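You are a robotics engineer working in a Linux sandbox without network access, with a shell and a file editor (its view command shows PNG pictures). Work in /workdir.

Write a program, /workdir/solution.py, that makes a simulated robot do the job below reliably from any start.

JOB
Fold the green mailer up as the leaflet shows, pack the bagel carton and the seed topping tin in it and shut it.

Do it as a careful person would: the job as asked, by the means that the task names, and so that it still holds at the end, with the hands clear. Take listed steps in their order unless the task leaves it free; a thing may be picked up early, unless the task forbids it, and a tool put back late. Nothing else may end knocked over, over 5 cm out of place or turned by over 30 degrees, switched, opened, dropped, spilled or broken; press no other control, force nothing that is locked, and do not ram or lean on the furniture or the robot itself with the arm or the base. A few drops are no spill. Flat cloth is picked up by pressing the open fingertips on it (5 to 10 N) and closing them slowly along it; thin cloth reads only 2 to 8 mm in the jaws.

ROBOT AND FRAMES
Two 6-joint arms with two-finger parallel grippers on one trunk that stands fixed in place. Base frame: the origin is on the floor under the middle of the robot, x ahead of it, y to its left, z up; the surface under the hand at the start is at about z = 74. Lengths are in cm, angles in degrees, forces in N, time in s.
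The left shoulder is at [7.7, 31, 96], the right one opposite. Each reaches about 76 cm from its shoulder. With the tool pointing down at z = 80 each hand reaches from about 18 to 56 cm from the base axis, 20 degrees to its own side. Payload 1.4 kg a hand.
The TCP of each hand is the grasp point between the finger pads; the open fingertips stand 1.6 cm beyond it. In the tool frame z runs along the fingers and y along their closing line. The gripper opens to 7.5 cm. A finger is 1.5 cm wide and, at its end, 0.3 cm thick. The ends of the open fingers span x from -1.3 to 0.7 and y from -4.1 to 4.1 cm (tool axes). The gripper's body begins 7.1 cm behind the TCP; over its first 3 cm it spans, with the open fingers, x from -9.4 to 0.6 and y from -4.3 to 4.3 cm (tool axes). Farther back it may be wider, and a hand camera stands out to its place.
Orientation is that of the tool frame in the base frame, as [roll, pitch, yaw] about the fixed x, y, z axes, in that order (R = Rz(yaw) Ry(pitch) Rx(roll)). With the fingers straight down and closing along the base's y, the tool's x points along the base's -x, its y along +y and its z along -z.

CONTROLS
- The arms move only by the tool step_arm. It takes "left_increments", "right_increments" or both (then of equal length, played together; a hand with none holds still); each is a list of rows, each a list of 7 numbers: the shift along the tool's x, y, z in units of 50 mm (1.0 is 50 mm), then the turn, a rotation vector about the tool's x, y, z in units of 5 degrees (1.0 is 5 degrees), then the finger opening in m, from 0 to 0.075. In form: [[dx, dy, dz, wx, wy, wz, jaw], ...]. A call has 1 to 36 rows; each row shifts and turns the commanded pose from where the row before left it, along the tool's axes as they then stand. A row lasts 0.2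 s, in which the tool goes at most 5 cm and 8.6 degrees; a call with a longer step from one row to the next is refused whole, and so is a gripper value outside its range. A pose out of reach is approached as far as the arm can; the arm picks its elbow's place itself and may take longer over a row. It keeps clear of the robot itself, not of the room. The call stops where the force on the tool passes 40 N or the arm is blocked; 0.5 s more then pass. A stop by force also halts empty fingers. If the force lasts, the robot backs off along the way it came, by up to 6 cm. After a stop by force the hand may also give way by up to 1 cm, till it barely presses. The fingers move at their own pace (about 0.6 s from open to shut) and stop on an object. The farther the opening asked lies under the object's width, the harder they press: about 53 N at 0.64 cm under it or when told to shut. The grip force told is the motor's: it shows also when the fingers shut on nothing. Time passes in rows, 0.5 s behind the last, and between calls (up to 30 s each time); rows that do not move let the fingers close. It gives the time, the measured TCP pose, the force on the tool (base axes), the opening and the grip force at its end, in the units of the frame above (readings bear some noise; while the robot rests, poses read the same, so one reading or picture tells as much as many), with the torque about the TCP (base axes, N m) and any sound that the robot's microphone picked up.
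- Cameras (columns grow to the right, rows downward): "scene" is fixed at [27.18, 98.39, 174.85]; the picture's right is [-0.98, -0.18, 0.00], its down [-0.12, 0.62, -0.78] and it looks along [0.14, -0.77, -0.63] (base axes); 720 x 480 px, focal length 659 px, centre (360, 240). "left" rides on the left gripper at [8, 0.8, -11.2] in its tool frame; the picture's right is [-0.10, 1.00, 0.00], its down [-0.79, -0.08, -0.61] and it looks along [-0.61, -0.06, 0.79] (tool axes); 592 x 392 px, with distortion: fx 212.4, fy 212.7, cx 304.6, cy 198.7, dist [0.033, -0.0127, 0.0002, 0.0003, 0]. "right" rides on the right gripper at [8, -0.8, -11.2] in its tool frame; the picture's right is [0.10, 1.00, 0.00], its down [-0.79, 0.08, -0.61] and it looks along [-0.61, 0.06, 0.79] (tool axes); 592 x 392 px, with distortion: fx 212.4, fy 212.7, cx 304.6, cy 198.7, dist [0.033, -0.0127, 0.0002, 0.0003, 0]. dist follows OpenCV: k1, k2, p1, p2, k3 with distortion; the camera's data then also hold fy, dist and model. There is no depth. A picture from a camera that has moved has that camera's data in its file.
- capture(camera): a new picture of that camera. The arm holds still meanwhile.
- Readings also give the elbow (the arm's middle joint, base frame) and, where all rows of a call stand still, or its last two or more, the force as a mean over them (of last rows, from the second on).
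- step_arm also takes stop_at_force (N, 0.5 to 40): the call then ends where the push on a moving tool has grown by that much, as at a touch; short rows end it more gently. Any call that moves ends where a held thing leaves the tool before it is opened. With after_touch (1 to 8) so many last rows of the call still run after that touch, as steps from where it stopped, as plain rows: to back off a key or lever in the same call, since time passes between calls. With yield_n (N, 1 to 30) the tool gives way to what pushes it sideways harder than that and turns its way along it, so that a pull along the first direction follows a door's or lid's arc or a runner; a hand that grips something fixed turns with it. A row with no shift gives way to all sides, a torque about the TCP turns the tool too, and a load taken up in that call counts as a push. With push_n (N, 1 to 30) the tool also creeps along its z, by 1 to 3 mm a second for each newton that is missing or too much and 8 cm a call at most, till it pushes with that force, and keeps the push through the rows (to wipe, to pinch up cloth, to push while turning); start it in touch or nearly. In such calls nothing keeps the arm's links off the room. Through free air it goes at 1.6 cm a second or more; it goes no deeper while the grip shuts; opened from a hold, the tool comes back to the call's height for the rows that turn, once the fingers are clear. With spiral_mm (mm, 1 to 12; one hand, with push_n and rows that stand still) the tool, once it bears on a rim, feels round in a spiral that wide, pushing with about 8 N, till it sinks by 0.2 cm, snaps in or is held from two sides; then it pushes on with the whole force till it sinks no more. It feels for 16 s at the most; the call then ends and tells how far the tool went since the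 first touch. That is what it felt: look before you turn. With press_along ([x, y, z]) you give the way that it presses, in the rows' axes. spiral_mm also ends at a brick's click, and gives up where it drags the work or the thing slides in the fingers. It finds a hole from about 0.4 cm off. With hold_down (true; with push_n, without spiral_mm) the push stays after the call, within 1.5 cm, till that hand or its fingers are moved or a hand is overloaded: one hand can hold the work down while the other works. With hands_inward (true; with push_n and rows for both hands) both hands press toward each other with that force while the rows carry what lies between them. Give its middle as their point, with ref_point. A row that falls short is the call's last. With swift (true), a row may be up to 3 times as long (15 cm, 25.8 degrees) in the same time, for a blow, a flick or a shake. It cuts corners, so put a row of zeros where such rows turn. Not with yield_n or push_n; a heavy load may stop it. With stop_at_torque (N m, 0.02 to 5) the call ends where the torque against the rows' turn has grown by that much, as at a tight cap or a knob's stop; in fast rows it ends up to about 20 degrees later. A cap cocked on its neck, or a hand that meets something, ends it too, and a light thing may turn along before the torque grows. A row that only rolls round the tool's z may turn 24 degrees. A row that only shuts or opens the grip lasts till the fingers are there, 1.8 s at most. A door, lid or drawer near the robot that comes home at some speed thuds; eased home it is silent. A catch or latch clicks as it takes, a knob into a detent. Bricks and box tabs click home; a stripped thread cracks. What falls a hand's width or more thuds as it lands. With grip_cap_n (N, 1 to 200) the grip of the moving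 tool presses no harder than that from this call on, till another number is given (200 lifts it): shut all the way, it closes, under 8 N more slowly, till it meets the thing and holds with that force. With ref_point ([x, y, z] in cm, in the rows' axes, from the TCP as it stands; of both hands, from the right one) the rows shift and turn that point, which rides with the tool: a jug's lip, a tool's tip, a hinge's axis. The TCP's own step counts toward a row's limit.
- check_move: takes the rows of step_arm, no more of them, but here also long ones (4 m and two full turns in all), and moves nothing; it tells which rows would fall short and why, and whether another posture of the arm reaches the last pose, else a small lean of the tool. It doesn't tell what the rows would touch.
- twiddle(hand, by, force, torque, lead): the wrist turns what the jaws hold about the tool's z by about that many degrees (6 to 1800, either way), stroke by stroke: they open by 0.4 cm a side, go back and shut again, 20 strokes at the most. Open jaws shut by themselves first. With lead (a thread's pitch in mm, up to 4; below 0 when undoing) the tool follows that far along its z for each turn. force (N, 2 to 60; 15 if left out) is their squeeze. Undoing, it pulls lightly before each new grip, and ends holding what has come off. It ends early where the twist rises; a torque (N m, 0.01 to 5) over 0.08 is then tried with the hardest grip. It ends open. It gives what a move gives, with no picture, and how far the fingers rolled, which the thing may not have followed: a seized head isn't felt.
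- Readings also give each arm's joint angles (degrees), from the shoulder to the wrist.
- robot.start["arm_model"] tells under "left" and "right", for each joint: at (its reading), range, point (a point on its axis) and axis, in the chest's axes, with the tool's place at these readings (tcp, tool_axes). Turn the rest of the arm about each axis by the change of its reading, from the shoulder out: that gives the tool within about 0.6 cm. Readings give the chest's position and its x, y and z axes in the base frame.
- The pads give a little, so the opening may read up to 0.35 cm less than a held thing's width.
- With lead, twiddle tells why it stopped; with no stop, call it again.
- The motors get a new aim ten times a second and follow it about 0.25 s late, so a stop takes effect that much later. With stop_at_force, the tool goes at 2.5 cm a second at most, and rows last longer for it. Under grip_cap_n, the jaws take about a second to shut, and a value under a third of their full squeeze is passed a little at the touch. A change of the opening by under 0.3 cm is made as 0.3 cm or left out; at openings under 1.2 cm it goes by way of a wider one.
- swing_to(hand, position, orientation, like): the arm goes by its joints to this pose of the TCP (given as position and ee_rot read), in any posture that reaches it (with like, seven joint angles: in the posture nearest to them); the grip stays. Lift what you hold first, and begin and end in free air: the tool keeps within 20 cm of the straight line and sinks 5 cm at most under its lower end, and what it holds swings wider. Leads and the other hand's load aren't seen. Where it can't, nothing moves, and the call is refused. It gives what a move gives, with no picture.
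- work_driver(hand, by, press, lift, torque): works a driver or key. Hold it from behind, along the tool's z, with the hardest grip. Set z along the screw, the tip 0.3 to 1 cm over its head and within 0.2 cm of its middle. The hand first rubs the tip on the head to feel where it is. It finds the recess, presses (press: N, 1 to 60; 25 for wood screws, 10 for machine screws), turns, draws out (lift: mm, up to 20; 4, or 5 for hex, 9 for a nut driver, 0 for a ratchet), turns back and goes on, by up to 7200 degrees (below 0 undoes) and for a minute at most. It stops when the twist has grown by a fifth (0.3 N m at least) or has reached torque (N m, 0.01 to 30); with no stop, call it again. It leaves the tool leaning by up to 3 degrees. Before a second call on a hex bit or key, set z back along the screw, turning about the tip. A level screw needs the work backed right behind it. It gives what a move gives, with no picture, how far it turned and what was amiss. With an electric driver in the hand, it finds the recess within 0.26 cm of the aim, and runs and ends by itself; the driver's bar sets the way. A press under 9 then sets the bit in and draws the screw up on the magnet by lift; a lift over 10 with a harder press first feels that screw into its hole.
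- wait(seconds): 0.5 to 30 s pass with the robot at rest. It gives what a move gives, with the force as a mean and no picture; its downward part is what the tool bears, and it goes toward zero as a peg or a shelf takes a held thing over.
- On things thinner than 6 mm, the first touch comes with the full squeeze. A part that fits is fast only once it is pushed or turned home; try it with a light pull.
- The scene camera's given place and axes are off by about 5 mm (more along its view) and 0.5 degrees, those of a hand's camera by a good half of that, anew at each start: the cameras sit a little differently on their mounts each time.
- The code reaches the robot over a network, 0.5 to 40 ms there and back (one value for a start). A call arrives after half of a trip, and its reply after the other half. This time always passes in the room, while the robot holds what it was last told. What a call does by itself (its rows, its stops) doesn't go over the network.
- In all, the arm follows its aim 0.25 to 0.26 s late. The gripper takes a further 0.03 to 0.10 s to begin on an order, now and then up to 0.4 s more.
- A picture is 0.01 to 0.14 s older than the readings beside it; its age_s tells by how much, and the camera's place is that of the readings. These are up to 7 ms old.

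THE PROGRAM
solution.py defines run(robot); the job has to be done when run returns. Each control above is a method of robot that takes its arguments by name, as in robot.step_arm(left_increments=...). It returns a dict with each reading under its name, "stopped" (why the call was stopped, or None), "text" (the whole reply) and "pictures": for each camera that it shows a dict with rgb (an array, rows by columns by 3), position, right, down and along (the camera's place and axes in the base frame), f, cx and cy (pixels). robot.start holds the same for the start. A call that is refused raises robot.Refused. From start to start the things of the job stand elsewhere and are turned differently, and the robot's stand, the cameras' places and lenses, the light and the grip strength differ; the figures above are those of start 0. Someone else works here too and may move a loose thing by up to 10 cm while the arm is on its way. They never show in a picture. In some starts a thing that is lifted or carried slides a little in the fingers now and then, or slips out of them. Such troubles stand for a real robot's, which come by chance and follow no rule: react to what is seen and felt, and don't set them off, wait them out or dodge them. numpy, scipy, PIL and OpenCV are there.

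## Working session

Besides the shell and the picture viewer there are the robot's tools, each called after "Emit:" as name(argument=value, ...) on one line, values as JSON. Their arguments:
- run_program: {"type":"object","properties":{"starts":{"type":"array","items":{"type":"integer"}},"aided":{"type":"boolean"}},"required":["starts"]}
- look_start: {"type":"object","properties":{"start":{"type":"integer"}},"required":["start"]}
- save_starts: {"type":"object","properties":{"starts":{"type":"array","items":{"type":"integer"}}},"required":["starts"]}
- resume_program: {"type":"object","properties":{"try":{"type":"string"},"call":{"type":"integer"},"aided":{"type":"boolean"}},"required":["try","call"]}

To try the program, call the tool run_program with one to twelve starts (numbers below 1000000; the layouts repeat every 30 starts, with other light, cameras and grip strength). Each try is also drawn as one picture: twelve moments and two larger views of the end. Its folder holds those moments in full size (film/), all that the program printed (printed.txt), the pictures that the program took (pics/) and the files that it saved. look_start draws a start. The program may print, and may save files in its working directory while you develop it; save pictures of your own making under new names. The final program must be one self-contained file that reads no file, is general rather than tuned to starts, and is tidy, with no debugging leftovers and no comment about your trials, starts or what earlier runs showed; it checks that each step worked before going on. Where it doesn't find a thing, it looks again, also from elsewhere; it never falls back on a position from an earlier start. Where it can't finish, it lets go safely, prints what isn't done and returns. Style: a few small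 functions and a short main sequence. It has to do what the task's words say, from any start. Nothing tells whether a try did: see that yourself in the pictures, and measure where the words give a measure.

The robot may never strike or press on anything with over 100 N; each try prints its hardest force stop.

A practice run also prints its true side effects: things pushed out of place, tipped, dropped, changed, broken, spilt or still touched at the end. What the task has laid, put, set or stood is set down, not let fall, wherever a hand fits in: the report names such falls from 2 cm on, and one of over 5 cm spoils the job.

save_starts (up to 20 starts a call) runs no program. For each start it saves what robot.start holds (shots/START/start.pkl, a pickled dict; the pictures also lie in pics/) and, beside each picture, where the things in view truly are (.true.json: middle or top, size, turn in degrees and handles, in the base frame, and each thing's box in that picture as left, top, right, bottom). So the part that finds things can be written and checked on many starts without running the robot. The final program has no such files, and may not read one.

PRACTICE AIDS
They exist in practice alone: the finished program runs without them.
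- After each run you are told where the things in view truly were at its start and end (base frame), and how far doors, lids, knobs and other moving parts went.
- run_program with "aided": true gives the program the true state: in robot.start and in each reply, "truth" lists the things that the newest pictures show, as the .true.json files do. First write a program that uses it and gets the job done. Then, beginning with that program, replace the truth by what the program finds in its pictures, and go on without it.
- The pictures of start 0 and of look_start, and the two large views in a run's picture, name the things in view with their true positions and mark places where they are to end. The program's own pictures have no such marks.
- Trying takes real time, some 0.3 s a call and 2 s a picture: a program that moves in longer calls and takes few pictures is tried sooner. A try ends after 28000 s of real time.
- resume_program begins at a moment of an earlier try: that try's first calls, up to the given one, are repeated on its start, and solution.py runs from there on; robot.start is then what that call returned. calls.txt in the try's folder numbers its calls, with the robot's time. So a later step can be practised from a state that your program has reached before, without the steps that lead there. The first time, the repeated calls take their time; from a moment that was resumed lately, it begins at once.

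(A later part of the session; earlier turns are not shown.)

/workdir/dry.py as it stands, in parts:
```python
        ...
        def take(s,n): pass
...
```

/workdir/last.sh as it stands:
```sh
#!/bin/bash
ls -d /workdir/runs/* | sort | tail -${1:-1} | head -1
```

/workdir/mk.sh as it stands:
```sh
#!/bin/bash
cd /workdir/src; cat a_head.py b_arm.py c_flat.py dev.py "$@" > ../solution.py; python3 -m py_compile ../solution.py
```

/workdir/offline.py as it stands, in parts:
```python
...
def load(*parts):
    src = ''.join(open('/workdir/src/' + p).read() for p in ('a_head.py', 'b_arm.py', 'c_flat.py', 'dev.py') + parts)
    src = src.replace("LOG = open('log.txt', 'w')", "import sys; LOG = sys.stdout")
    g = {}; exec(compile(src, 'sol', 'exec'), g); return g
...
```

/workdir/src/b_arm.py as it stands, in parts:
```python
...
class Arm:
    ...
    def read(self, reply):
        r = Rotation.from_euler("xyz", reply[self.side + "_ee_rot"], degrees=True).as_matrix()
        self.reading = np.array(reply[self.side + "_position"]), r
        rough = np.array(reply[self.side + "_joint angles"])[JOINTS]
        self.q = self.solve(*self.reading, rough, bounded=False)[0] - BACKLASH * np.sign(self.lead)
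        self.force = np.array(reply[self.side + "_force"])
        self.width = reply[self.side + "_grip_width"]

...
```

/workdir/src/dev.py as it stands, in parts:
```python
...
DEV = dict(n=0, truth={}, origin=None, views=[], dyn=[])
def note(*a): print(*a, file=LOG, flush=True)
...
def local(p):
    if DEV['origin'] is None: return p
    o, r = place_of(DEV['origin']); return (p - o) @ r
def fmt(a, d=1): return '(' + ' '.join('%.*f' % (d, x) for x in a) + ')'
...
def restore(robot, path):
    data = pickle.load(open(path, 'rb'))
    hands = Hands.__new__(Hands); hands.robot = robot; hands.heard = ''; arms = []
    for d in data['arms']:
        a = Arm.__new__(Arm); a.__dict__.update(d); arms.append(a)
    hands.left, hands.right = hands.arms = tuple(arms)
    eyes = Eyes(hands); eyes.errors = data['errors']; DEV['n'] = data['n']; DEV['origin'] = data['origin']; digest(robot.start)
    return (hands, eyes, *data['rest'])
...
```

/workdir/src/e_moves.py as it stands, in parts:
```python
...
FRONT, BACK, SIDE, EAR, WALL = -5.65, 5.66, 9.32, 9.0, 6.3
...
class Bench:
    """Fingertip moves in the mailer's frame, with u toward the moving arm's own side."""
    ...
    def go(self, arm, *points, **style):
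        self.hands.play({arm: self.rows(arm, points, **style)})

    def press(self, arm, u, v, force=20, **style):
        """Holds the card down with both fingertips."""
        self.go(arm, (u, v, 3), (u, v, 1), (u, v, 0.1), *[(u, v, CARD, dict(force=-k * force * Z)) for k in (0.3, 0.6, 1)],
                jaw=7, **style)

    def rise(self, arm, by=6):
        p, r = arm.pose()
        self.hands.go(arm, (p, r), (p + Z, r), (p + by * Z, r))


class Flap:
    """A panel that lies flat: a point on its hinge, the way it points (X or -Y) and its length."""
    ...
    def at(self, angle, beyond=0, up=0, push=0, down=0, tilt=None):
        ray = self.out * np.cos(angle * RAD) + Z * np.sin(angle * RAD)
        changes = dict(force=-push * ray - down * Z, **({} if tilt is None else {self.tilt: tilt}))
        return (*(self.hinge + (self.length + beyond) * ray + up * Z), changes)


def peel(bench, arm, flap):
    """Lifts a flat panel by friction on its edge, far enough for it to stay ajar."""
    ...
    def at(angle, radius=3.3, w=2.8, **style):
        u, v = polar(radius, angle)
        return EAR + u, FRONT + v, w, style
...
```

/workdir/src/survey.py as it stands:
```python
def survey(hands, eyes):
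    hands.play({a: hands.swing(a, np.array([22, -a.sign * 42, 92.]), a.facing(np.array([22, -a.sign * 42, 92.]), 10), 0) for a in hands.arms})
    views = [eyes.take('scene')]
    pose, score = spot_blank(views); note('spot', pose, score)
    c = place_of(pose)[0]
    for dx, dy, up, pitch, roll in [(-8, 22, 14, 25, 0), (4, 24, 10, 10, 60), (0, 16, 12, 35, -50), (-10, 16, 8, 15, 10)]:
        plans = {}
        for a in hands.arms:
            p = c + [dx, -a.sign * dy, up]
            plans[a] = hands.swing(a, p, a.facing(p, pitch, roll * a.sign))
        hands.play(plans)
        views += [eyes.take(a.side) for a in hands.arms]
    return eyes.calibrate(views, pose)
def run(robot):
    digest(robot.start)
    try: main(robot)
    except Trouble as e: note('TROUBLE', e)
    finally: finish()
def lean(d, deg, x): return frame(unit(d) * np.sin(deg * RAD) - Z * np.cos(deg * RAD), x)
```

Emit:
run_program(starts=[4,17,20,21,31], aided=true)

```text
start 4: the program ran to its end; ended at 39 s after 24 calls; force stops 0; side effects: post box is still touched; post box front is still touched; picture: runs/020_start4/film.png
truly, at the start (base frame, cm): green mailer middle [43.9, -7.9, 74.1], turned -110.0 degrees; bagel carton middle [47.8, 22.9, 75.1], turned -54.0 degrees; green mailer inside top [44.3, -8.0, 74.3], turned -110.0 degrees; seed topping tin middle [49.8, -30.1, 74.8], turned 113.0 degrees; green mailer right inner wall middle [37.4, -26.2, 74.1], turned to 0.0 degrees (shut 90.0, open 0.0); green mailer right wall top middle [38.6, -23.0, 74.1], turned to 0.0 degrees (shut 90.0, open 0.0); green mailer right outer wall middle [39.7, -19.7, 74.1], turned to -0.0 degrees (shut 90.0, open 0.0); green mailer left front ear middle [39.7, 5.8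, 74.1], turned to -0.0 degrees (shut 90.0, open 0.0); green mailer right front ear middle [31.9, -15.8, 74.1], turned to -0.0 degrees (shut 90.0, open 0.0)
truly, at the end (base frame, cm): green mailer middle [44.0, -7.8, 74.2], turned -110.0 degrees; bagel carton middle [47.8, 22.9, 75.1], turned -54.0 degrees; green mailer inside top [44.3, -8.0, 74.3], turned -110.0 degrees; seed topping tin middle [49.8, -30.1, 74.8], turned 113.0 degrees; green mailer left front ear middle [39.7, 5.9, 74.2], turned to 0.0 degrees (shut 90.0, open 0.0); green mailer front wall middle [35.7, -4.9, 74.1], turned to -0.0 degrees (shut 90.0, open 0.0); green mailer right front ear middle [32.9, -13.1, 76.6], turned to 97.5 degrees (shut 90.0, open 0.0); green mailer left outer wall middle [48.2, 3.9, 74.2], turned to 0.0 degrees (shut 90.0, open 0.0); green mailer left wall top middle [49.3, 7.2, 74.2], turned to -0.0 degrees (shut 90.0, open 0.0); green mailer right outer wall middle [39.8, -19.6, 74.2], turned to 0.0 degrees (shut 90.0, open 0.0); green mailer right wall top middle [38.6, -22.9, 74.2], turned to 0.0 degrees (shut 90.0, open 0.0); green mailer right inner wall middle [37.4, -26.1, 74.2], turned to -0.0 degrees (shut 90.0, open 0.0); green mailer left inner wall middle [50.5, 10.4, 74.2], turned to -0.0 degrees (shut 90.0, open 0.0); green mailer left back ear middle [56.0, 0.1, 74.2], turned to 0.0 degrees (shut 90.0, open 0.0); green mailer back wall middle [52.3, -10.8, 74.2], turned to -0.0 degrees (shut 90.0, open 0.0); green mailer right back ear middle [48.3, -21.6, 74.2], turned to 0.0 degrees (shut 90.0, open 0.0)
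truly, parts that move: green mailer right inner wall turns from 90 (shut) to 0 (open) degrees: 0 at the start, 0 to 0 on the way, -0 at the end; green mailer right wall top turns from 90 (shut) to 0 (open) degrees: 0 at the start, 0 to 0 on the way, 0 at the end; green mailer right outer wall turns from 90 (shut) to 0 (open) degrees: -0 at the start, -0 to -0 on the way, 0 at the end; green mailer left front ear turns from 90 (shut) to 0 (open) degrees: -0 at the start, -0 to -0 on the way, 0 at the end; green mailer right front ear turns from 90 (shut) to 0 (open) degrees: -0 at the start, -0 to 172 on the way, 97.5 at the end; green mailer right back ear turns from 90 (shut) to 0 (open) degrees: 0 at the start, 0 to 0 on the way, 0 at the end; green mailer right lid wing turns from 90 (shut) to 0 (open) degrees: 0 at the start, 0 to 0 on the way, 0 at the end; green mailer front wall turns from 90 (shut) to 0 (open) degrees: 0 at the start, 0 to 0 on the way, -0 at the end
rest 90.1 97.5

start 17: the program ran to its end; ended at 40 s after 24 calls; force stops 0; side effects: post box is still touched; post box front is still touched; picture: runs/020_start17/film.png
truly, at the start (base frame, cm): green mailer middle [46.4, 2.2, 74.1], turned -86.0 degrees; bagel carton middle [45.0, 44.2, 75.1], turned 13.0 degrees; green mailer inside top [46.8, 2.2, 74.3], turned -86.0 degrees; seed topping tin middle [38.1, -24.6, 74.8], turned 55.0 degrees; green mailer right front ear middle [38.7, -9.9, 74.1], turned to -0.0 degrees (shut 90.0, open 0.0); green mailer left front ear middle [36.9, 13.0, 74.1], turned to -0.0 degrees (shut 90.0, open 0.0); green mailer front wall middle [37.7, 1.5, 74.1], turned to 0.0 degrees (shut 90.0, open 0.0); green mailer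 left wall top middle [45.2, 18.1, 74.1], turned to 0.0 degrees (shut 90.0, open 0.0); green mailer left inner wall middle [44.9, 21.5, 74.1], turned to 0.0 degrees (shut 90.0, open 0.0); green mailer left outer wall middle [45.5, 14.7, 74.1], turned to -0.0 degrees (shut 90.0, open 0.0); green mailer right outer wall middle [47.4, -10.3, 74.1], turned to -0.0 degrees (shut 90.0, open 0.0); green mailer right wall top middle [47.7, -13.7, 74.1], turned to 0.0 degrees (shut 90.0, open 0.0); green mailer right inner wall middle [47.9, -17.2, 74.1], turned to 0.0 degrees (shut 90.0, open 0.0); green mailer left back ear middle [54.2, 14.3, 74.1], turned to 0.0 degrees (shut 90.0, open 0.0); green mailer right back ear middle [56.0, -8.6, 74.1], turned to 0.0 degrees (shut 90.0, open 0.0); green mailer back wall middle [55.2, 2.9, 74.1], turned to -0.0 degrees (shut 90.0, open 0.0)
truly, at the end (base frame, cm): green mailer middle [46.4, 2.2, 74.2], turned -86.0 degrees; bagel carton middle [45.0, 44.2, 75.1], turned 13.0 degrees; green mailer inside top [46.8, 2.2, 74.3], turned -86.0 degrees; seed topping tin middle [38.1, -24.6, 74.8], turned 55.0 degrees; green mailer left front ear middle [36.9, 13.0, 74.2], turned to 0.0 degrees (shut 90.0, open 0.0); green mailer right front ear middle [38.5, -7.1, 76.6], turned to 97.7 degrees (shut 90.0, open 0.0); green mailer front wall middle [37.7, 1.5, 74.1], turned to -0.0 degrees (shut 90.0, open 0.0); green mailer left outer wall middle [45.5, 14.7, 74.2], turned to 0.0 degrees (shut 90.0, open 0.0); green mailer left wall top middle [45.2, 18.2, 74.2], turned to -0.0 degrees (shut 90.0, open 0.0); green mailer right outer wall middle [47.4, -10.2, 74.2], turned to 0.0 degrees (shut 90.0, open 0.0); green mailer right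 wall top middle [47.7, -13.7, 74.2], turned to -0.0 degrees (shut 90.0, open 0.0); green mailer right inner wall middle [47.9, -17.1, 74.2], turned to -0.0 degrees (shut 90.0, open 0.0); green mailer left inner wall middle [44.9, 21.6, 74.2], turned to -0.0 degrees (shut 90.0, open 0.0); green mailer left back ear middle [54.2, 14.4, 74.2], turned to 0.0 degrees (shut 90.0, open 0.0); green mailer back wall middle [55.2, 2.9, 74.2], turned to -0.0 degrees (shut 90.0, open 0.0); green mailer right back ear middle [56.0, -8.6, 74.2], turned to 0.0 degrees (shut 90.0, open 0.0)
truly, parts that move: green mailer right front ear turns from 90 (shut) to 0 (open) degrees: -0 at the start, -0 to 172 on the way, 97.7 at the end; green mailer left front ear turns from 90 (shut) to 0 (open) degrees: -0 at the start, -0 to -0 on the way, 0 at the end; green mailer front wall turns from 90 (shut) to 0 (open) degrees: 0 at the start, 0 to 0 on the way, -0 at the end; green mailer left wall top turns from 90 (shut) to 0 (open) degrees: 0 at the start, 0 to 0 on the way, -0 at the end; green mailer left inner wall turns from 90 (shut) to 0 (open) degrees: 0 at the start, 0 to 0 on the way, -0 at the end; green mailer left outer wall turns from 90 (shut) to 0 (open) degrees: -0 at the start, -0 to -0 on the way, 0 at the end; green mailer right outer wall turns from 90 (shut) to 0 (open) degrees: -0 at the start, -0 to -0 on the way, 0 at the end; green mailer right wall top turns from 90 (shut) to 0 (open) degrees: 0 at the start, 0 to 0 on the way, -0 at the end
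rest 90.0 97.7

start 20: the program ran to its end; ended at 39 s after 24 calls; force stops 0; side effects: post box is still touched; post box front is still touched; picture: runs/020_start20/film.png
truly, at the start (base frame, cm): green mailer middle [46.4, -5.0, 74.1], turned -85.0 degrees; bagel carton middle [51.9, 32.2, 75.1], turned -96.0 degrees; green mailer inside top [46.8, -4.9, 74.3], turned -85.0 degrees; seed topping tin middle [65.1, -36.6, 74.8], turned -48.0 degrees; green mailer right inner wall middle [48.2, -24.3, 74.1], turned to 0.0 degrees (shut 90.0, open 0.0); green mailer right wall top middle [47.9, -20.9, 74.1], turned to 0.0 degrees (shut 90.0, open 0.0); green mailer right front ear middle [38.8, -17.2, 74.1], turned to -0.0 degrees (shut 90.0, open 0.0); green mailer left inner wall middle [44.5, 14.3, 74.1], turned to 0.0 degrees (shut 90.0, open 0.0)
truly, at the end (base frame, cm): green mailer middle [46.4, -5.0, 74.2], turned -85.0 degrees; bagel carton middle [51.9, 32.2, 75.1], turned -96.0 degrees; green mailer inside top [46.8, -4.9, 74.3], turned -85.0 degrees; seed topping tin middle [65.1, -36.6, 74.8], turned -48.0 degrees; green mailer left front ear middle [36.7, 5.6, 74.2], turned to 0.0 degrees (shut 90.0, open 0.0); green mailer right front ear middle [38.6, -14.4, 76.6], turned to 97.1 degrees (shut 90.0, open 0.0); green mailer front wall middle [37.6, -5.8, 74.1], turned to -0.0 degrees (shut 90.0, open 0.0); green mailer left outer wall middle [45.2, 7.5, 74.2], turned to 0.0 degrees (shut 90.0, open 0.0); green mailer left wall top middle [44.9, 10.9, 74.2], turned to -0.0 degrees (shut 90.0, open 0.0); green mailer right outer wall middle [47.5, -17.4, 74.2], turned to 0.0 degrees (shut 90.0, open 0.0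); green mailer right wall top middle [47.9, -20.9, 74.2], turned to -0.0 degrees (shut 90.0, open 0.0); green mailer right inner wall middle [48.2, -24.3, 74.2], turned to -0.0 degrees (shut 90.0, open 0.0); green mailer left inner wall middle [44.5, 14.3, 74.2], turned to -0.0 degrees (shut 90.0, open 0.0); green mailer left back ear middle [53.9, 7.3, 74.2], turned to 0.0 degrees (shut 90.0, open 0.0); green mailer back wall middle [55.1, -4.2, 74.2], turned to -0.0 degrees (shut 90.0, open 0.0); green mailer right back ear middle [56.1, -15.6, 74.2], turned to 0.0 degrees (shut 90.0, open 0.0)
truly, parts that move: green mailer right inner wall turns from 90 (shut) to 0 (open) degrees: 0 at the start, 0 to 0 on the way, -0 at the end; green mailer right wall top turns from 90 (shut) to 0 (open) degrees: 0 at the start, 0 to 0 on the way, -0 at the end; green mailer right front ear turns from 90 (shut) to 0 (open) degrees: -0 at the start, -0 to 172 on the way, 97.1 at the end; green mailer left inner wall turns from 90 (shut) to 0 (open) degrees: 0 at the start, 0 to 0 on the way, -0 at the end; green mailer right outer wall turns from 90 (shut) to 0 (open) degrees: -0 at the start, -0 to -0 on the way, 0 at the end; green mailer left wall top turns from 90 (shut) to 0 (open) degrees: 0 at the start, 0 to 0 on the way, -0 at the end; green mailer front wall turns from 90 (shut) to 0 (open) degrees: 0 at the start, 0 to 0 on the way, -0 at the end; green mailer left front ear turns from 90 (shut) to 0 (open) degrees: -0 at the start, -0 to -0 on the way, 0 at the end
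rest 90.0 97.1

start 21: the program ran to its end; ended at 38 s after 24 calls; force stops 0; side effects: post box is still touched; post box front is still touched; picture: runs/020_start21/film.png
truly, at the start (base frame, cm): green mailer middle [36.9, 1.4, 74.1], turned -62.0 degrees; bagel carton middle [38.1, 30.0, 75.1], turned -174.0 degrees; green mailer inside top [37.2, 1.6, 74.3], turned -62.0 degrees; seed topping tin middle [36.8, -31.8, 74.8], turned 65.0 degrees; green mailer right front ear middle [34.6, -12.8, 74.1], turned to -0.0 degrees (shut 90.0, open 0.0); green mailer front wall middle [29.1, -2.7, 74.1], turned to 0.0 degrees (shut 90.0, open 0.0); green mailer right outer wall middle [42.7, -9.7, 74.1], turned to -0.0 degrees (shut 90.0, open 0.0); green mailer right wall top middle [44.3, -12.8, 74.1], turned to 0.0 degrees (shut 90.0, open 0.0); green mailer left outer wall middle [31.0, 12.4, 74.1], turned to -0.0 degrees (shut 90.0, open 0.0); green mailer left wall top middle [29.4, 15.5, 74.1], turned to 0.0 degrees (shut 90.0, open 0.0); green mailer right inner wall middle [45.9, -15.8, 74.1], turned to 0.0 degrees (shut 90.0, open 0.0); green mailer left inner wall middle [27.8, 18.5, 74.1], turned to 0.0 degrees (shut 90.0, open 0.0); green mailer left front ear middle [23.8, 7.5, 74.1], turned to -0.0 degrees (shut 90.0, open 0.0); green mailer left back ear middle [39.2, 15.6, 74.1], turned to 0.0 degrees (shut 90.0, open 0.0); green mailer right back ear middle [49.9, -4.8, 74.1], turned to 0.0 degrees (shut 90.0, open 0.0); green mailer back wall middle [44.7, 5.5, 74.1], turned to -0.0 degrees (shut 90.0, open 0.0)
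truly, at the end (base frame, cm): green mailer middle [36.9, 1.3, 74.2], turned -62.0 degrees; bagel carton middle [38.1, 30.0, 75.1], turned -174.0 degrees; green mailer inside top [37.2, 1.5, 74.3], turned -62.0 degrees; seed topping tin middle [36.8, -31.8, 74.8], turned 65.0 degrees; green mailer left front ear middle [23.8, 7.4, 74.1], turned to 0.0 degrees (shut 90.0, open 0.0); green mailer right front ear middle [33.3, -10.4, 76.6], turned to 96.6 degrees (shut 90.0, open 0.0); green mailer front wall middle [29.1, -2.8, 74.1], turned to -0.0 degrees (shut 90.0, open 0.0); green mailer left outer wall middle [31.0, 12.4, 74.1], turned to 0.0 degrees (shut 90.0, open 0.0); green mailer left wall top middle [29.4, 15.5, 74.2], turned to -0.0 degrees (shut 90.0, open 0.0); green mailer right outer wall middle [42.7, -9.7, 74.2], turned to -0.0 degrees (shut 90.0, open 0.0); green mailer right wall top middle [44.4, -12.8, 74.2], turned to 0.0 degrees (shut 90.0, open 0.0); green mailer left inner wall middle [27.8, 18.5, 74.2], turned to -0.0 degrees (shut 90.0, open 0.0); green mailer right inner wall middle [46.0, -15.8, 74.2], turned to -0.0 degrees (shut 90.0, open 0.0); green mailer left back ear middle [39.2, 15.6, 74.2], turned to 0.0 degrees (shut 90.0, open 0.0); green mailer back wall middle [44.7, 5.5, 74.2], turned to -0.0 degrees (shut 90.0, open 0.0); green mailer right back ear middle [49.9, -4.8, 74.2], turned to 0.0 degrees (shut 90.0, open 0.0)
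truly, parts that move: green mailer right front ear turns from 90 (shut) to 0 (open) degrees: -0 at the start, -0 to 172 on the way, 96.6 at the end; green mailer front wall turns from 90 (shut) to 0 (open) degrees: 0 at the start, 0 to 0 on the way, -0 at the end; green mailer right outer wall turns from 90 (shut) to 0 (open) degrees: -0 at the start, -0 to -0 on the way, -0 at the end; green mailer right wall top turns from 90 (shut) to 0 (open) degrees: 0 at the start, 0 to 0 on the way, 0 at the end; green mailer left outer wall turns from 90 (shut) to 0 (open) degrees: -0 at the start, -0 to -0 on the way, 0 at the end; green mailer left wall top turns from 90 (shut) to 0 (open) degrees: 0 at the start, 0 to 0 on the way, -0 at the end; green mailer right inner wall turns from 90 (shut) to 0 (open) degrees: 0 at the start, 0 to 0 on the way, -0 at the end; green mailer left inner wall turns from 90 (shut) to 0 (open) degrees: 0 at the start, 0 to 0 on the way, -0 at the end
rest 90.0 96.6

start 31: the program ran to its end; ended at 41 s after 24 calls; force stops 0; side effects: post box is still touched; post box front is still touched; picture: runs/020_start31/film.png
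truly, at the start (base frame, cm): green mailer middle [37.5, -7.0, 74.1], turned -91.0 degrees; bagel carton middle [49.2, 28.5, 75.1], turned 33.0 degrees; green mailer inside top [37.9, -7.0, 74.3], turned -91.0 degrees; seed topping tin middle [47.7, -26.5, 74.8], turned -11.0 degrees; green mailer left wall top middle [37.7, 9.0, 74.1], turned to 0.0 degrees (shut 90.0, open 0.0); green mailer left front ear middle [29.0, 4.6, 74.1], turned to -0.0 degrees (shut 90.0, open 0.0); green mailer left outer wall middle [37.6, 5.5, 74.1], turned to -0.0 degrees (shut 90.0, open 0.0); green mailer left inner wall middle [37.7, 12.4, 74.1], turned to 0.0 degrees (shut 90.0, open 0.0); green mailer left back ear middle [46.3, 4.4, 74.1], turned to 0.0 degrees (shut 90.0, open 0.0); green mailer front wall middle [28.7, -6.9, 74.1], turned to 0.0 degrees (shut 90.0, open 0.0); green mailer back wall middle [46.3, -7.1, 74.1], turned to -0.0 degrees (shut 90.0, open 0.0); green mailer left lid wing middle [55.1, 3.3, 74.1], turned to 0.0 degrees (shut 90.0, open 0.0); green mailer right front ear middle [28.7, -18.4, 74.1], turned to -0.0 degrees (shut 90.0, open 0.0); green mailer lid middle [54.9, -7.2, 74.1], turned to -0.0 degrees (shut 90.0, open 0.0); green mailer right outer wall middle [37.3, -19.5, 74.1], turned to -0.0 degrees (shut 90.0, open 0.0); green mailer right back ear middle [46.0, -18.6, 74.1], turned to 0.0 degrees (shut 90.0, open 0.0)
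truly, at the end (base frame, cm): green mailer middle [37.5, -6.9, 74.2], turned -91.0 degrees; bagel carton middle [49.2, 28.5, 75.1], turned 33.0 degrees; green mailer inside top [37.9, -6.9, 74.3], turned -91.0 degrees; seed topping tin middle [47.7, -26.5, 74.8], turned -11.0 degrees; green mailer left front ear middle [29.0, 4.6, 74.2], turned to 0.0 degrees (shut 90.0, open 0.0); green mailer front wall middle [28.7, -6.8, 74.1], turned to -0.0 degrees (shut 90.0, open 0.0); green mailer right front ear middle [28.7, -15.5, 76.6], turned to 97.1 degrees (shut 90.0, open 0.0); green mailer left outer wall middle [37.6, 5.6, 74.2], turned to 0.0 degrees (shut 90.0, open 0.0); green mailer left wall top middle [37.7, 9.0, 74.2], turned to -0.0 degrees (shut 90.0, open 0.0); green mailer right outer wall middle [37.4, -19.4, 74.2], turned to 0.0 degrees (shut 90.0, open 0.0); green mailer right wall top middle [37.3, -22.9, 74.2], turned to -0.0 degrees (shut 90.0, open 0.0); green mailer right inner wall middle [37.3, -26.4, 74.2], turned to -0.0 degrees (shut 90.0, open 0.0); green mailer left inner wall middle [37.7, 12.5, 74.2], turned to -0.0 degrees (shut 90.0, open 0.0); green mailer left back ear middle [46.3, 4.5, 74.2], turned to 0.0 degrees (shut 90.0, open 0.0); green mailer back wall middle [46.3, -7.0, 74.2], turned to -0.0 degrees (shut 90.0, open 0.0); green mailer right back ear middle [46.0, -18.5, 74.2], turned to 0.0 degrees (shut 90.0, open 0.0)
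truly, parts that move: green mailer left wall top turns from 90 (shut) to 0 (open) degrees: 0 at the start, 0 to 0 on the way, -0 at the end; green mailer left front ear turns from 90 (shut) to 0 (open) degrees: -0 at the start, -0 to -0 on the way, 0 at the end; green mailer left outer wall turns from 90 (shut) to 0 (open) degrees: -0 at the start, -0 to -0 on the way, 0 at the end; green mailer left inner wall turns from 90 (shut) to 0 (open) degrees: 0 at the start, 0 to 0 on the way, -0 at the end; green mailer left back ear turns from 90 (shut) to 0 (open) degrees: 0 at the start, 0 to 0 on the way, 0 at the end; green mailer front wall turns from 90 (shut) to 0 (open) degrees: 0 at the start, 0 to 0 on the way, -0 at the end; green mailer back wall turns from 90 (shut) to 0 (open) degrees: -0 at the start, -0 to -0 on the way, -0 at the end; green mailer left lid wing turns from 90 (shut) to 0 (open) degrees: 0 at the start, 0 to 0 on the way, 0 at the end
rest 90.1 97.1
```

```bash
cd /workdir && for d in runs/020*; do echo $d; grep -A30 '^pose' $d/log.txt | grep -v ' L(' | cut -c1-130; done
```

```text
runs/020_start17
pose [ 46.29   2.24 -85.53] [ 46.4   2.2 -86. ]
SAVED cal at call 14
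15 t18 R(14.5 -8.2 12.5) e(-0.0 -0.2 -0.1) F(2 -9 -1) j7.0 M(46.4 2.2 -86)  
19 t26 R(10.4 -8.6 0.6) e(-0.1 -0.2 0.0) F(7 -6 2) j7.1 M(46.4 2.2 -86)  
20 t28 R(11.5 -8.5 3.6) e(0.0 -0.1 -0.2) F(-2 7 -0) j7.0 M(46.4 2.2 -86) rfe=10  
21 t33 R(6.2 -8.4 0.7) e(0.8 0.0 0.6) F(4 -4 6) j0.0 M(46.4 2.2 -86) rfe=172  
22 t34 R(11.8 -8.4 7.3) e(0.0 0.0 -0.2) F(-1 -1 -2) j0.0 M(46.4 2.2 -86) rfe=90  
23 t38 R(6.1 -8.4 0.4) e(-2.1 0.0 0.4) F(-1 -3 24) j0.0 M(46.4 2.2 -86) rfe=172  
24 t40 R(11.7 -8.4 7.2) e(-0.0 -0.0 -0.3) F(-1 -1 -4) j0.0 M(46.4 2.2 -86) rfe=98  
runs/020_start20
pose [ 46.27  -4.97 -84.55] [ 46.4  -5.  -85. ]
SAVED cal at call 14
15 t18 R(14.5 -8.0 12.7) e(-0.0 0.0 0.1) F(-2 -6 -2) j7.0 M(46.4 -5.0 -85)  
19 t25 R(10.4 -8.4 0.5) e(-0.1 0.0 -0.1) F(5 -5 2) j7.1 M(46.4 -5.0 -85)  
20 t28 R(11.6 -8.4 3.6) e(0.1 -0.0 -0.2) F(-3 9 -2) j7.0 M(46.4 -5.0 -85) rfe=10  
21 t32 R(6.2 -8.4 0.5) e(0.8 0.0 0.4) F(3 -1 7) j0.0 M(46.4 -5.0 -85) rfe=172  
22 t34 R(11.6 -8.5 7.2) e(-0.1 -0.1 -0.2) F(-1 1 -3) j0.0 M(46.4 -5.0 -85) rfe=90  
23 t37 R(6.3 -8.4 0.2) e(-1.9 0.0 0.2) F(-2 -2 23) j0.0 M(46.4 -5.0 -85) rfe=172  
24 t39 R(11.7 -8.6 7.3) e(-0.0 -0.2 -0.2) F(-1 2 -3) j0.0 M(46.4 -5.0 -85) rfe=97  
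runs/020_start21
pose [ 36.82   1.33 -62.05] [ 36.9   1.4 -62. ]
SAVED cal at call 14
15 t18 R(14.5 -8.1 12.6) e(-0.1 -0.1 0.0) F(-2 -8 -2) j7.0 M(36.9 1.4 -62)  
19 t25 R(10.4 -8.3 0.5) e(-0.1 0.1 -0.1) F(5 3 4) j7.1 M(36.9 1.3 -62)  
20 t27 R(11.6 -8.4 3.6) e(0.1 0.0 -0.2) F(1 9 -3) j7.0 M(36.9 1.3 -62) rfe=11  
21 t32 R(5.9 -8.4 0.5) e(0.5 -0.0 0.4) F(3 -1 6) j0.0 M(36.9 1.3 -62) rfe=172  
22 t33 R(11.8 -8.6 7.3) e(0.1 -0.2 -0.2) F(-2 1 -4) j0.0 M(36.9 1.3 -62) rfe=90  
23 t36 R(6.3 -8.5 0.2) e(-1.9 -0.1 0.2) F(-1 2 20) j0.0 M(36.9 1.3 -62) rfe=172  
24 t38 R(11.5 -8.5 7.5) e(-0.2 -0.1 0.0) F(-0 -1 -2) j0.0 M(36.9 1.3 -62) rfe=97  
runs/020_start31
pose [ 37.4   -7.16 -90.71] [ 37.5  -7.  -91. ]
SAVED cal at call 14
15 t19 R(14.7 -8.2 12.4) e(0.2 -0.2 -0.2) F(-0 -5 -1) j7.0 M(37.5 -7.0 -91)  
19 t26 R(10.3 -8.4 0.6) e(-0.2 0.0 -0.0) F(5 -5 3) j7.1 M(37.5 -7.0 -91)  
20 t29 R(11.5 -8.4 3.7) e(0.0 0.0 -0.1) F(-2 4 -3) j7.0 M(37.5 -7.0 -91) rfe=11  
21 t34 R(6.2 -8.2 0.6) e(0.8 0.2 0.5) F(5 1 12) j0.0 M(37.5 -6.9 -91) rfe=172  
22 t35 R(11.8 -8.4 7.5) e(0.1 0.1 -0.0) F(-1 -2 -3) j0.0 M(37.5 -6.9 -91) rfe=90  
23 t39 R(6.3 -8.1 0.5) e(-1.9 0.3 0.4) F(1 -4 27) j0.0 M(37.5 -6.9 -91) rfe=172  
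24 t40 R(11.7 -8.5 7.3) e(-0.0 -0.1 -0.2) F(-1 -1 -3) j0.0 M(37.5 -6.9 -91) rfe=97  
runs/020_start4
pose [  43.76   -8.01 -109.66] [  43.9   -7.9 -110. ]
SAVED cal at call 14
15 t18 R(14.5 -8.1 12.6) e(-0.0 -0.1 -0.0) F(3 -5 -1) j7.0 M(43.9 -7.9 -110)  
19 t25 R(10.4 -8.6 0.5) e(-0.1 -0.2 -0.1) F(8 -6 2) j7.0 M(44.0 -7.9 -110)  
20 t28 R(11.5 -8.4 3.7) e(-0.0 -0.0 -0.1) F(-4 4 -2) j7.0 M(44.0 -7.9 -110) rfe=13  
21 t32 R(6.2 -8.4 0.7) e(0.7 -0.0 0.5) F(8 -3 10) j0.0 M(44.0 -7.8 -110) rfe=172  
22 t34 R(11.8 -8.4 7.5) e(0.1 -0.0 0.0) F(-1 -1 -4) j0.0 M(44.0 -7.8 -110) rfe=90  
23 t37 R(6.2 -8.2 0.5) e(-2.1 0.3 0.5) F(-0 -0 25) j0.0 M(44.0 -7.8 -110) rfe=172  
24 t39 R(11.7 -8.2 7.5) e(-0.1 0.3 -0.0) F(-1 -1 -3) j0.0 M(44.0 -7.8 -110) rfe=98  
```

```bash
cd /workdir && cat > src/x1.py <<'EOF'
import io
def ang(n): return DEV['truth'].get('green mailer ' + n, {}).get('now')
def quiet(f, *a, **k):
    global LOG
    keep_, LOG = LOG, io.StringIO()
    try: return f(*a, **k)
    finally: LOG = keep_
def main(robot):
    hands, eyes, pose = restore(robot, '/workdir/runs/020_start31/cal.pkl')
    b = Bench(hands, eyes, pose)
    L, R = hands.arms
    b.go(R, (18, -8, 12), lean=10, jaw=7, finger=-1)
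    b.go(L, (5.5, -6, 8), lean=32, roll=90, jaw=7)
    b.press(L, 5.5, -6, 15, lean=32, roll=90)
    eyes.take('right')
    ear = Flap(EAR, -8.4, X, 4.95); at = ear.at; A = lambda: ang('right front ear')
    peel(b, R, ear)
    quiet(crease, b, R, ear, 30); note('first', A())
    def over(to, **k):
        quiet(b.go, R, at(20, 3, tilt=20), at(20, -1), *[at(a, -1.4) for a in range(35, to, 20)], at(to, -1.4, **k), at(to, -1.4, **k), **ear.style); m = A()
        quiet(b.go, R, *[at(a, -1.4, tilt=20) for a in range(to, 20, -30)], at(20, -1), at(20, 3), **ear.style); note('over', to, k, m, '->', A())
    def back(to):
        quiet(b.go, R, at(60, 3, tilt=0), at(120, 3), at(130, -1), *[at(a, -1.4) for a in range(110, to, -20)], at(to, -1.4, up=0.3), at(to, -1.4, up=0.3), **ear.style); m = A()
        quiet(b.go, R, *[at(a, -1.4, tilt=0) for a in range(to + 10, 131, 30)], at(130, -1), at(130, 3), at(70, 3), **ear.style); note('back', to, m, '->', A())
    over(178); over(178); over(178, down=20); back(60); back(35); back(0); over(130); over(178); back(0); back(0)
EOF
./mk.sh e_moves.py survey.py x1.py
```

```text
(no output)
```

Emit:
resume_program(try="020_start31", call=14, aided=true)

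```text
start 31: the program ran to its end; ended at 38 s after 9 calls; force stops 1, the hardest at 40 N; side effects: post box right front ear is still touched; picture: runs/021_start31/film.png
truly, at the start (base frame, cm): green mailer middle [37.5, -7.0, 74.1], turned -91.0 degrees; bagel carton middle [49.2, 28.5, 75.1], turned 33.0 degrees; green mailer inside top [37.9, -7.0, 74.3], turned -91.0 degrees; seed topping tin middle [47.7, -26.5, 74.8], turned -11.0 degrees; green mailer left wall top middle [37.7, 9.0, 74.1], turned to 0.0 degrees (shut 90.0, open 0.0); green mailer left front ear middle [29.0, 4.6, 74.1], turned to -0.0 degrees (shut 90.0, open 0.0); green mailer left outer wall middle [37.6, 5.5, 74.1], turned to -0.0 degrees (shut 90.0, open 0.0); green mailer left inner wall middle [37.7, 12.4, 74.1], turned to 0.0 degrees (shut 90.0, open 0.0); green mailer left back ear middle [46.3, 4.4, 74.1], turned to 0.0 degrees (shut 90.0, open 0.0); green mailer front wall middle [28.7, -6.9, 74.1], turned to 0.0 degrees (shut 90.0, open 0.0); green mailer back wall middle [46.3, -7.1, 74.1], turned to -0.0 degrees (shut 90.0, open 0.0); green mailer left lid wing middle [55.1, 3.3, 74.1], turned to 0.0 degrees (shut 90.0, open 0.0); green mailer right front ear middle [28.7, -18.4, 74.1], turned to -0.0 degrees (shut 90.0, open 0.0); green mailer lid middle [54.9, -7.2, 74.1], turned to -0.0 degrees (shut 90.0, open 0.0); green mailer right outer wall middle [37.3, -19.5, 74.1], turned to -0.0 degrees (shut 90.0, open 0.0); green mailer right back ear middle [46.0, -18.6, 74.1], turned to 0.0 degrees (shut 90.0, open 0.0)
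truly, at the end (base frame, cm): green mailer middle [37.5, -6.9, 74.2], turned -91.0 degrees; bagel carton middle [49.2, 28.5, 75.1], turned 33.0 degrees; green mailer inside top [37.9, -6.9, 74.3], turned -91.0 degrees; seed topping tin middle [47.7, -26.5, 74.8], turned -11.0 degrees; green mailer right front ear middle [28.8, -13.3, 74.5], turned to 172.0 degrees (shut 90.0, open 0.0); green mailer left front ear middle [29.0, 4.7, 74.2], turned to 0.0 degrees (shut 90.0, open 0.0); green mailer front wall middle [28.7, -6.8, 74.1], turned to 0.0 degrees (shut 90.0, open 0.0); green mailer left outer wall middle [37.6, 5.6, 74.2], turned to 0.0 degrees (shut 90.0, open 0.0); green mailer right outer wall middle [37.3, -19.4, 74.2], turned to 0.0 degrees (shut 90.0, open 0.0); green mailer left wall top middle [37.7, 9.0, 74.2], turned to -0.0 degrees (shut 90.0, open 0.0); green mailer right wall top middle [37.3, -22.9, 74.2], turned to -0.0 degrees (shut 90.0, open 0.0); green mailer left inner wall middle [37.7, 12.5, 74.2], turned to -0.0 degrees (shut 90.0, open 0.0); green mailer right inner wall middle [37.3, -26.4, 74.2], turned to -0.0 degrees (shut 90.0, open 0.0); green mailer left back ear middle [46.3, 4.5, 74.2], turned to 0.0 degrees (shut 90.0, open 0.0); green mailer back wall middle [46.3, -7.0, 74.2], turned to -0.0 degrees (shut 90.0, open 0.0); green mailer right back ear middle [46.0, -18.5, 74.2], turned to 0.0 degrees (shut 90.0, open 0.0)
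truly, parts that move: green mailer left wall top turns from 90 (shut) to 0 (open) degrees: 0 at the start, 0 to 0 on the way, -0 at the end; green mailer left front ear turns from 90 (shut) to 0 (open) degrees: -0 at the start, -0 to -0 on the way, 0 at the end; green mailer left outer wall turns from 90 (shut) to 0 (open) degrees: -0 at the start, -0 to -0 on the way, 0 at the end; green mailer left inner wall turns from 90 (shut) to 0 (open) degrees: 0 at the start, 0 to 0 on the way, -0 at the end; green mailer left back ear turns from 90 (shut) to 0 (open) degrees: 0 at the start, 0 to 0 on the way, 0 at the end; green mailer front wall turns from 90 (shut) to 0 (open) degrees: 0 at the start, 0 to 0 on the way, 0 at the end; green mailer back wall turns from 90 (shut) to 0 (open) degrees: -0 at the start, -0 to -0 on the way, -0 at the end; green mailer left lid wing turns from 90 (shut) to 0 (open) degrees: 0 at the start, 0 to 0 on the way, 0 at the end
```

```bash
cd /workdir && cut -c1-200 $(./last.sh)/log.txt
```

```text
15 t19 R(14.7 -8.2 12.5) e(0.1 -0.2 -0.1) F(-1 -5 -1) j7.0 M(37.5 -7.0 -91)  
16 t22 L(-5.5 -6.0 8.0) e(0.0 0.0 0.0) F(-5 -3 -1) j7.0 M(37.5 -7.0 -91)  
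17 t24 L(-5.7 -6.4 0.4) e(-0.2 -0.4 0.1) F(4 3 12) j7.0 M(37.5 -7.0 -91)  
19 t26 R(10.7 -8.4 0.5) e(0.2 -0.0 -0.1) F(4 -0 3) j7.0 M(37.5 -7.0 -91)  
20 t29 R(11.6 -8.5 3.7) e(0.0 -0.1 -0.1) F(-2 5 -2) j7.0 M(37.5 -7.0 -91) rfe=10  
first 90.2
TROUBLE desync
```

```bash
cd /workdir && tail -3 $(./last.sh)/calls.txt | cut -c1-600; python3 - <<'EOF'
import pickle,numpy as np,subprocess
np.set_printoptions(precision=1,suppress=True)
d=pickle.load(open(subprocess.getoutput('./last.sh')+'/dev.pkl','rb'))
for x in d['dyn'][-4:]: print(x[0],x[1],x[2][0],x[3])
EOF
```

```text
21 33.4 s step_arm
22 35.0 s step_arm
23 38.0 s step_arm
right [ 18.8  22.7 124.3  36.   86.4  21.8] [ 29.2 -19.3  79.6] [ 4.6  1.5 -2. ]
right [ 15.7  30.2 130.2  15.2  64.2  20.7] [ 28.7 -13.8  74.8] [ 1.6 -5.4 11.5]
right [  4.1  17.5 127.7  36.6  61.4   7.7] [ 29.4 -19.7  83.4] [-1.6  0.6 -2.5]
right [ 20.9  29.5 127.   20.5  72.3  24.8] [ 28.8 -13.7  75. ] [0.5 0.1 0.6]
```

View /workdir/runs/021_start31/film.png

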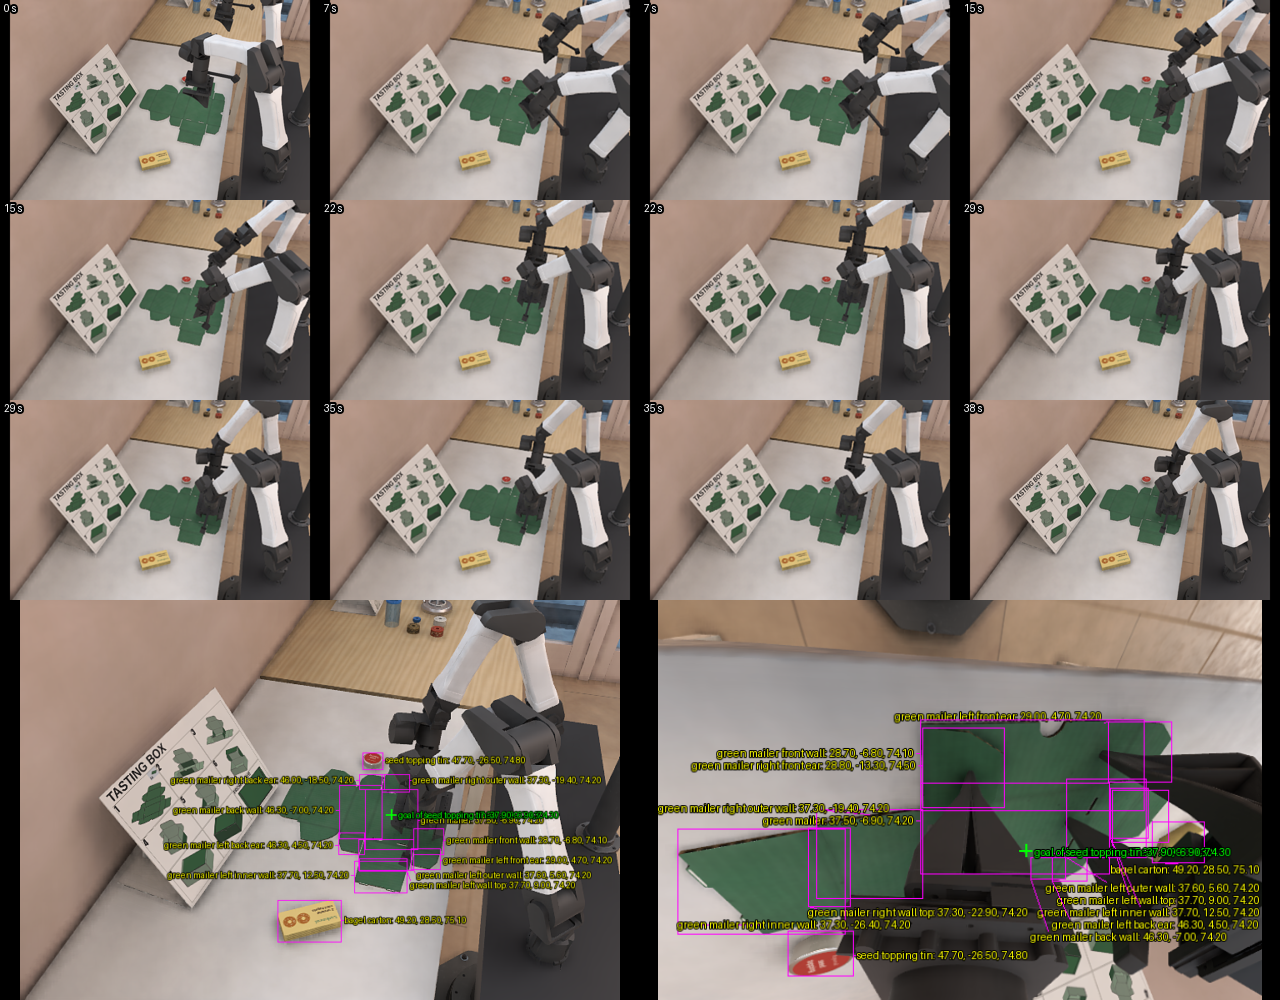

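```bash
cd /workdir && python3 - <<'EOF'
s=open('src/x1.py').read()
s=s.replace("""    try: return f(*a, **k)
    finally: LOG = keep_""","""    try: return f(*a, **k)
    except Trouble:
        keep_.write(LOG.getvalue()); raise
    finally: LOG = keep_""")
s=s.replace("""    over(178); over(178); over(178, down=20);""","""    try: over(178)
    except Trouble:
        note(hands.heard[-900:])
        for a in hands.arms:
            note(a.side, 'cmd', a.command[0], 'read', a.reading[0])
            a.command = a.reading; a.aim = a.q.copy()
        b.rise(R, 5); b.rise(L, 4)
        for a in hands.arms:
            p, r = a.reading
            rep = robot.swing_to(hand=a.side, position=list(map(float, p)), orientation=list(map(float, Rotation.from_matrix(r).as_euler('xyz', degrees=True))))
            a.command = p, r; a.read(rep); a.aim = a.q.copy(); a.lead = 0 * a.lead; note(rep['text'][:200], a.reading[0] - p)
        b.go(R, at(70, 3, tilt=20), **ear.style); b.go(R, at(60, 3, tilt=20), **ear.style)
        b.press(L, 5.5, -6, 15, lean=32, roll=90)
    T = 32
    note('now', A())
    over(178); over(178, down=20);""")
s=s.replace("    def over(to, **k):","    T = 20\n    def over(to, **k):").replace("at(20, 3, tilt=20)","at(20, 3, tilt=T)").replace("at(a, -1.4, tilt=20) for a in range(to","at(a, -1.4, tilt=T) for a in range(to").replace("tilt=0)","tilt=15)")
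open('src/x1.py','w').write(s)
EOF
./mk.sh e_moves.py survey.py x1.py
```

```text
(no output)
```

Emit:
resume_program(try="020_start31", call=14, aided=true)

```text
start 31: the program ran to its end; ended at 88 s after 28 calls; force stops 0; side effects: post box is still touched; post box front is still touched; picture: runs/022_start31/film.png
truly, at the start (base frame, cm): green mailer middle [37.5, -7.0, 74.1], turned -91.0 degrees; bagel carton middle [49.2, 28.5, 75.1], turned 33.0 degrees; green mailer inside top [37.9, -7.0, 74.3], turned -91.0 degrees; seed topping tin middle [47.7, -26.5, 74.8], turned -11.0 degrees; green mailer left wall top middle [37.7, 9.0, 74.1], turned to 0.0 degrees (shut 90.0, open 0.0); green mailer left front ear middle [29.0, 4.6, 74.1], turned to -0.0 degrees (shut 90.0, open 0.0); green mailer left outer wall middle [37.6, 5.5, 74.1], turned to -0.0 degrees (shut 90.0, open 0.0); green mailer left inner wall middle [37.7, 12.4, 74.1], turned to 0.0 degrees (shut 90.0, open 0.0); green mailer left back ear middle [46.3, 4.4, 74.1], turned to 0.0 degrees (shut 90.0, open 0.0); green mailer front wall middle [28.7, -6.9, 74.1], turned to 0.0 degrees (shut 90.0, open 0.0); green mailer back wall middle [46.3, -7.1, 74.1], turned to -0.0 degrees (shut 90.0, open 0.0); green mailer left lid wing middle [55.1, 3.3, 74.1], turned to 0.0 degrees (shut 90.0, open 0.0); green mailer right front ear middle [28.7, -18.4, 74.1], turned to -0.0 degrees (shut 90.0, open 0.0); green mailer lid middle [54.9, -7.2, 74.1], turned to -0.0 degrees (shut 90.0, open 0.0); green mailer right outer wall middle [37.3, -19.5, 74.1], turned to -0.0 degrees (shut 90.0, open 0.0); green mailer right back ear middle [46.0, -18.6, 74.1], turned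 to 0.0 degrees (shut 90.0, open 0.0)
truly, at the end (base frame, cm): green mailer middle [37.5, -7.0, 74.2], turned -91.0 degrees; bagel carton middle [49.2, 28.5, 75.1], turned 33.0 degrees; green mailer inside top [37.9, -7.0, 74.3], turned -91.0 degrees; seed topping tin middle [47.7, -26.5, 74.8], turned -11.0 degrees; green mailer left front ear middle [29.0, 4.6, 74.2], turned to 0.0 degrees (shut 90.0, open 0.0); green mailer front wall middle [28.7, -6.9, 74.1], turned to -0.0 degrees (shut 90.0, open 0.0); green mailer right front ear middle [28.7, -18.0, 75.5], turned to 32.1 degrees (shut 90.0, open 0.0); green mailer left outer wall middle [37.6, 5.5, 74.1], turned to 0.0 degrees (shut 90.0, open 0.0); green mailer left wall top middle [37.7, 9.0, 74.2], turned to -0.0 degrees (shut 90.0, open 0.0); green mailer right outer wall middle [37.4, -19.5, 74.2], turned to -0.0 degrees (shut 90.0, open 0.0); green mailer right wall top middle [37.3, -22.9, 74.2], turned to -0.0 degrees (shut 90.0, open 0.0); green mailer right inner wall middle [37.3, -26.4, 74.2], turned to -0.0 degrees (shut 90.0, open 0.0); green mailer left inner wall middle [37.7, 12.5, 74.2], turned to -0.0 degrees (shut 90.0, open 0.0); green mailer left back ear middle [46.3, 4.4, 74.2], turned to 0.0 degrees (shut 90.0, open 0.0); green mailer back wall middle [46.3, -7.0, 74.2], turned to -0.0 degrees (shut 90.0, open 0.0); green mailer right back ear middle [46.0, -18.5, 74.2], turned to 0.0 degrees (shut 90.0, open 0.0)
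truly, parts that move: green mailer left wall top turns from 90 (shut) to 0 (open) degrees: 0 at the start, 0 to 0 on the way, -0 at the end; green mailer left front ear turns from 90 (shut) to 0 (open) degrees: -0 at the start, -0 to -0 on the way, 0 at the end; green mailer left outer wall turns from 90 (shut) to 0 (open) degrees: -0 at the start, -0 to -0 on the way, 0 at the end; green mailer left inner wall turns from 90 (shut) to 0 (open) degrees: 0 at the start, 0 to 0 on the way, -0 at the end; green mailer left back ear turns from 90 (shut) to 0 (open) degrees: 0 at the start, 0 to 0 on the way, 0 at the end; green mailer front wall turns from 90 (shut) to 0 (open) degrees: 0 at the start, 0 to 0 on the way, -0 at the end; green mailer back wall turns from 90 (shut) to 0 (open) degrees: -0 at the start, -0 to -0 on the way, -0 at the end; green mailer left lid wing turns from 90 (shut) to 0 (open) degrees: 0 at the start, 0 to 0 on the way, 0 at the end
```

```bash
cd /workdir && tail -n +6 $(./last.sh)/log.txt | cut -c1-400 
```

```text
first 90.2
over 178 {} 172.0 -> 95.1
now 95.1
over 178 {} 172.0 -> 98.2
over 178 {'down': 20} 172.0 -> 100.6
back 60 54.4 -> 80.4
back 35 32.8 -> 64.4
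back 0 1.2 -> 32.3
over 130 {} 126.8 -> 53.8
over 178 {} 172.0 -> 90.8
back 0 2.5 -> 33.8
back 0 3.4 -> 32.1
```

```bash
cd /workdir && cat >> src/dev.py <<'EOF'
import io
def ang(n): return DEV['truth'].get('green mailer ' + n, {}).get('now')
def fin(arm, finger):
    p, r = arm.pose(); return local(p + finger * arm.width / 2 * r[:, 1] * arm.sign)
def quiet(f, *a, **k):
    global LOG
    keep_, LOG = LOG, io.StringIO()
    try: return f(*a, **k)
    except Trouble:
        keep_.write(LOG.getvalue()); raise
    finally: LOG = keep_
EOF
cat > src/x1.py <<'EOF'
def main(robot):
    hands, eyes, pose = restore(robot, '/workdir/runs/020_start31/cal.pkl')
    b = Bench(hands, eyes, pose)
    L, R = hands.arms
    b.go(R, (18, -8, 12), lean=10, jaw=7, finger=-1)
    b.go(L, (5.5, 0, 8), lean=32, roll=90, jaw=7)
    b.press(L, 5.5, 0, 15, lean=32, roll=90)
    b.go(R, (6.5, -13, 8), jaw=7, finger=1, roll=90, pitch=10)
    eyes.take('right')
    at = Flap(6.5, FRONT, -Y, 6.05).at
    for tilt, push, down in [(10, 4, 2), (10, 4, 2), (10, 2.5, 2), (10, 2.5, 1), (6, 2.5, 2), (6, 4, 2), (15, 2.5, 2), (10, 6, 2), (10, 1.5, 2), (10, 3, 3)]:
        st = dict(jaw=7, finger=1, roll=90, lean=0, pitch=tilt)
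        quiet(b.go, R, at(0, 1.4, 2), at(0, 1.2, 1), at(0, 1.1, 0.4), at(0, 1.0), at(0, 0.9, down=down), at(0, 0.4, push=1, down=down),
             at(0, push=2, down=down), at(0, push=push, down=down), at(0, push=push, down=1), at(0, push=push, down=0.5), **st)
        s = fmt(fin(R, 1), 2)
        quiet(b.go, R, at(2, push=push), at(5, push=push), at(8, push=push), at(11, push=push), **st)
        s += fmt(fin(R, 1), 2) + ' %.1f' % ang('front wall')
        quiet(b.go, R, at(11, push=push), at(11, push=push), at(11, push=push), **st)
        note(tilt, push, down, s, fmt(fin(R, 1), 2), ang('front wall'))
        quiet(b.go, R, at(11, 1.5), at(11, 1.5, 1), **st)
EOF
./mk.sh e_moves.py survey.py x1.py
```

```text
(no output)
```

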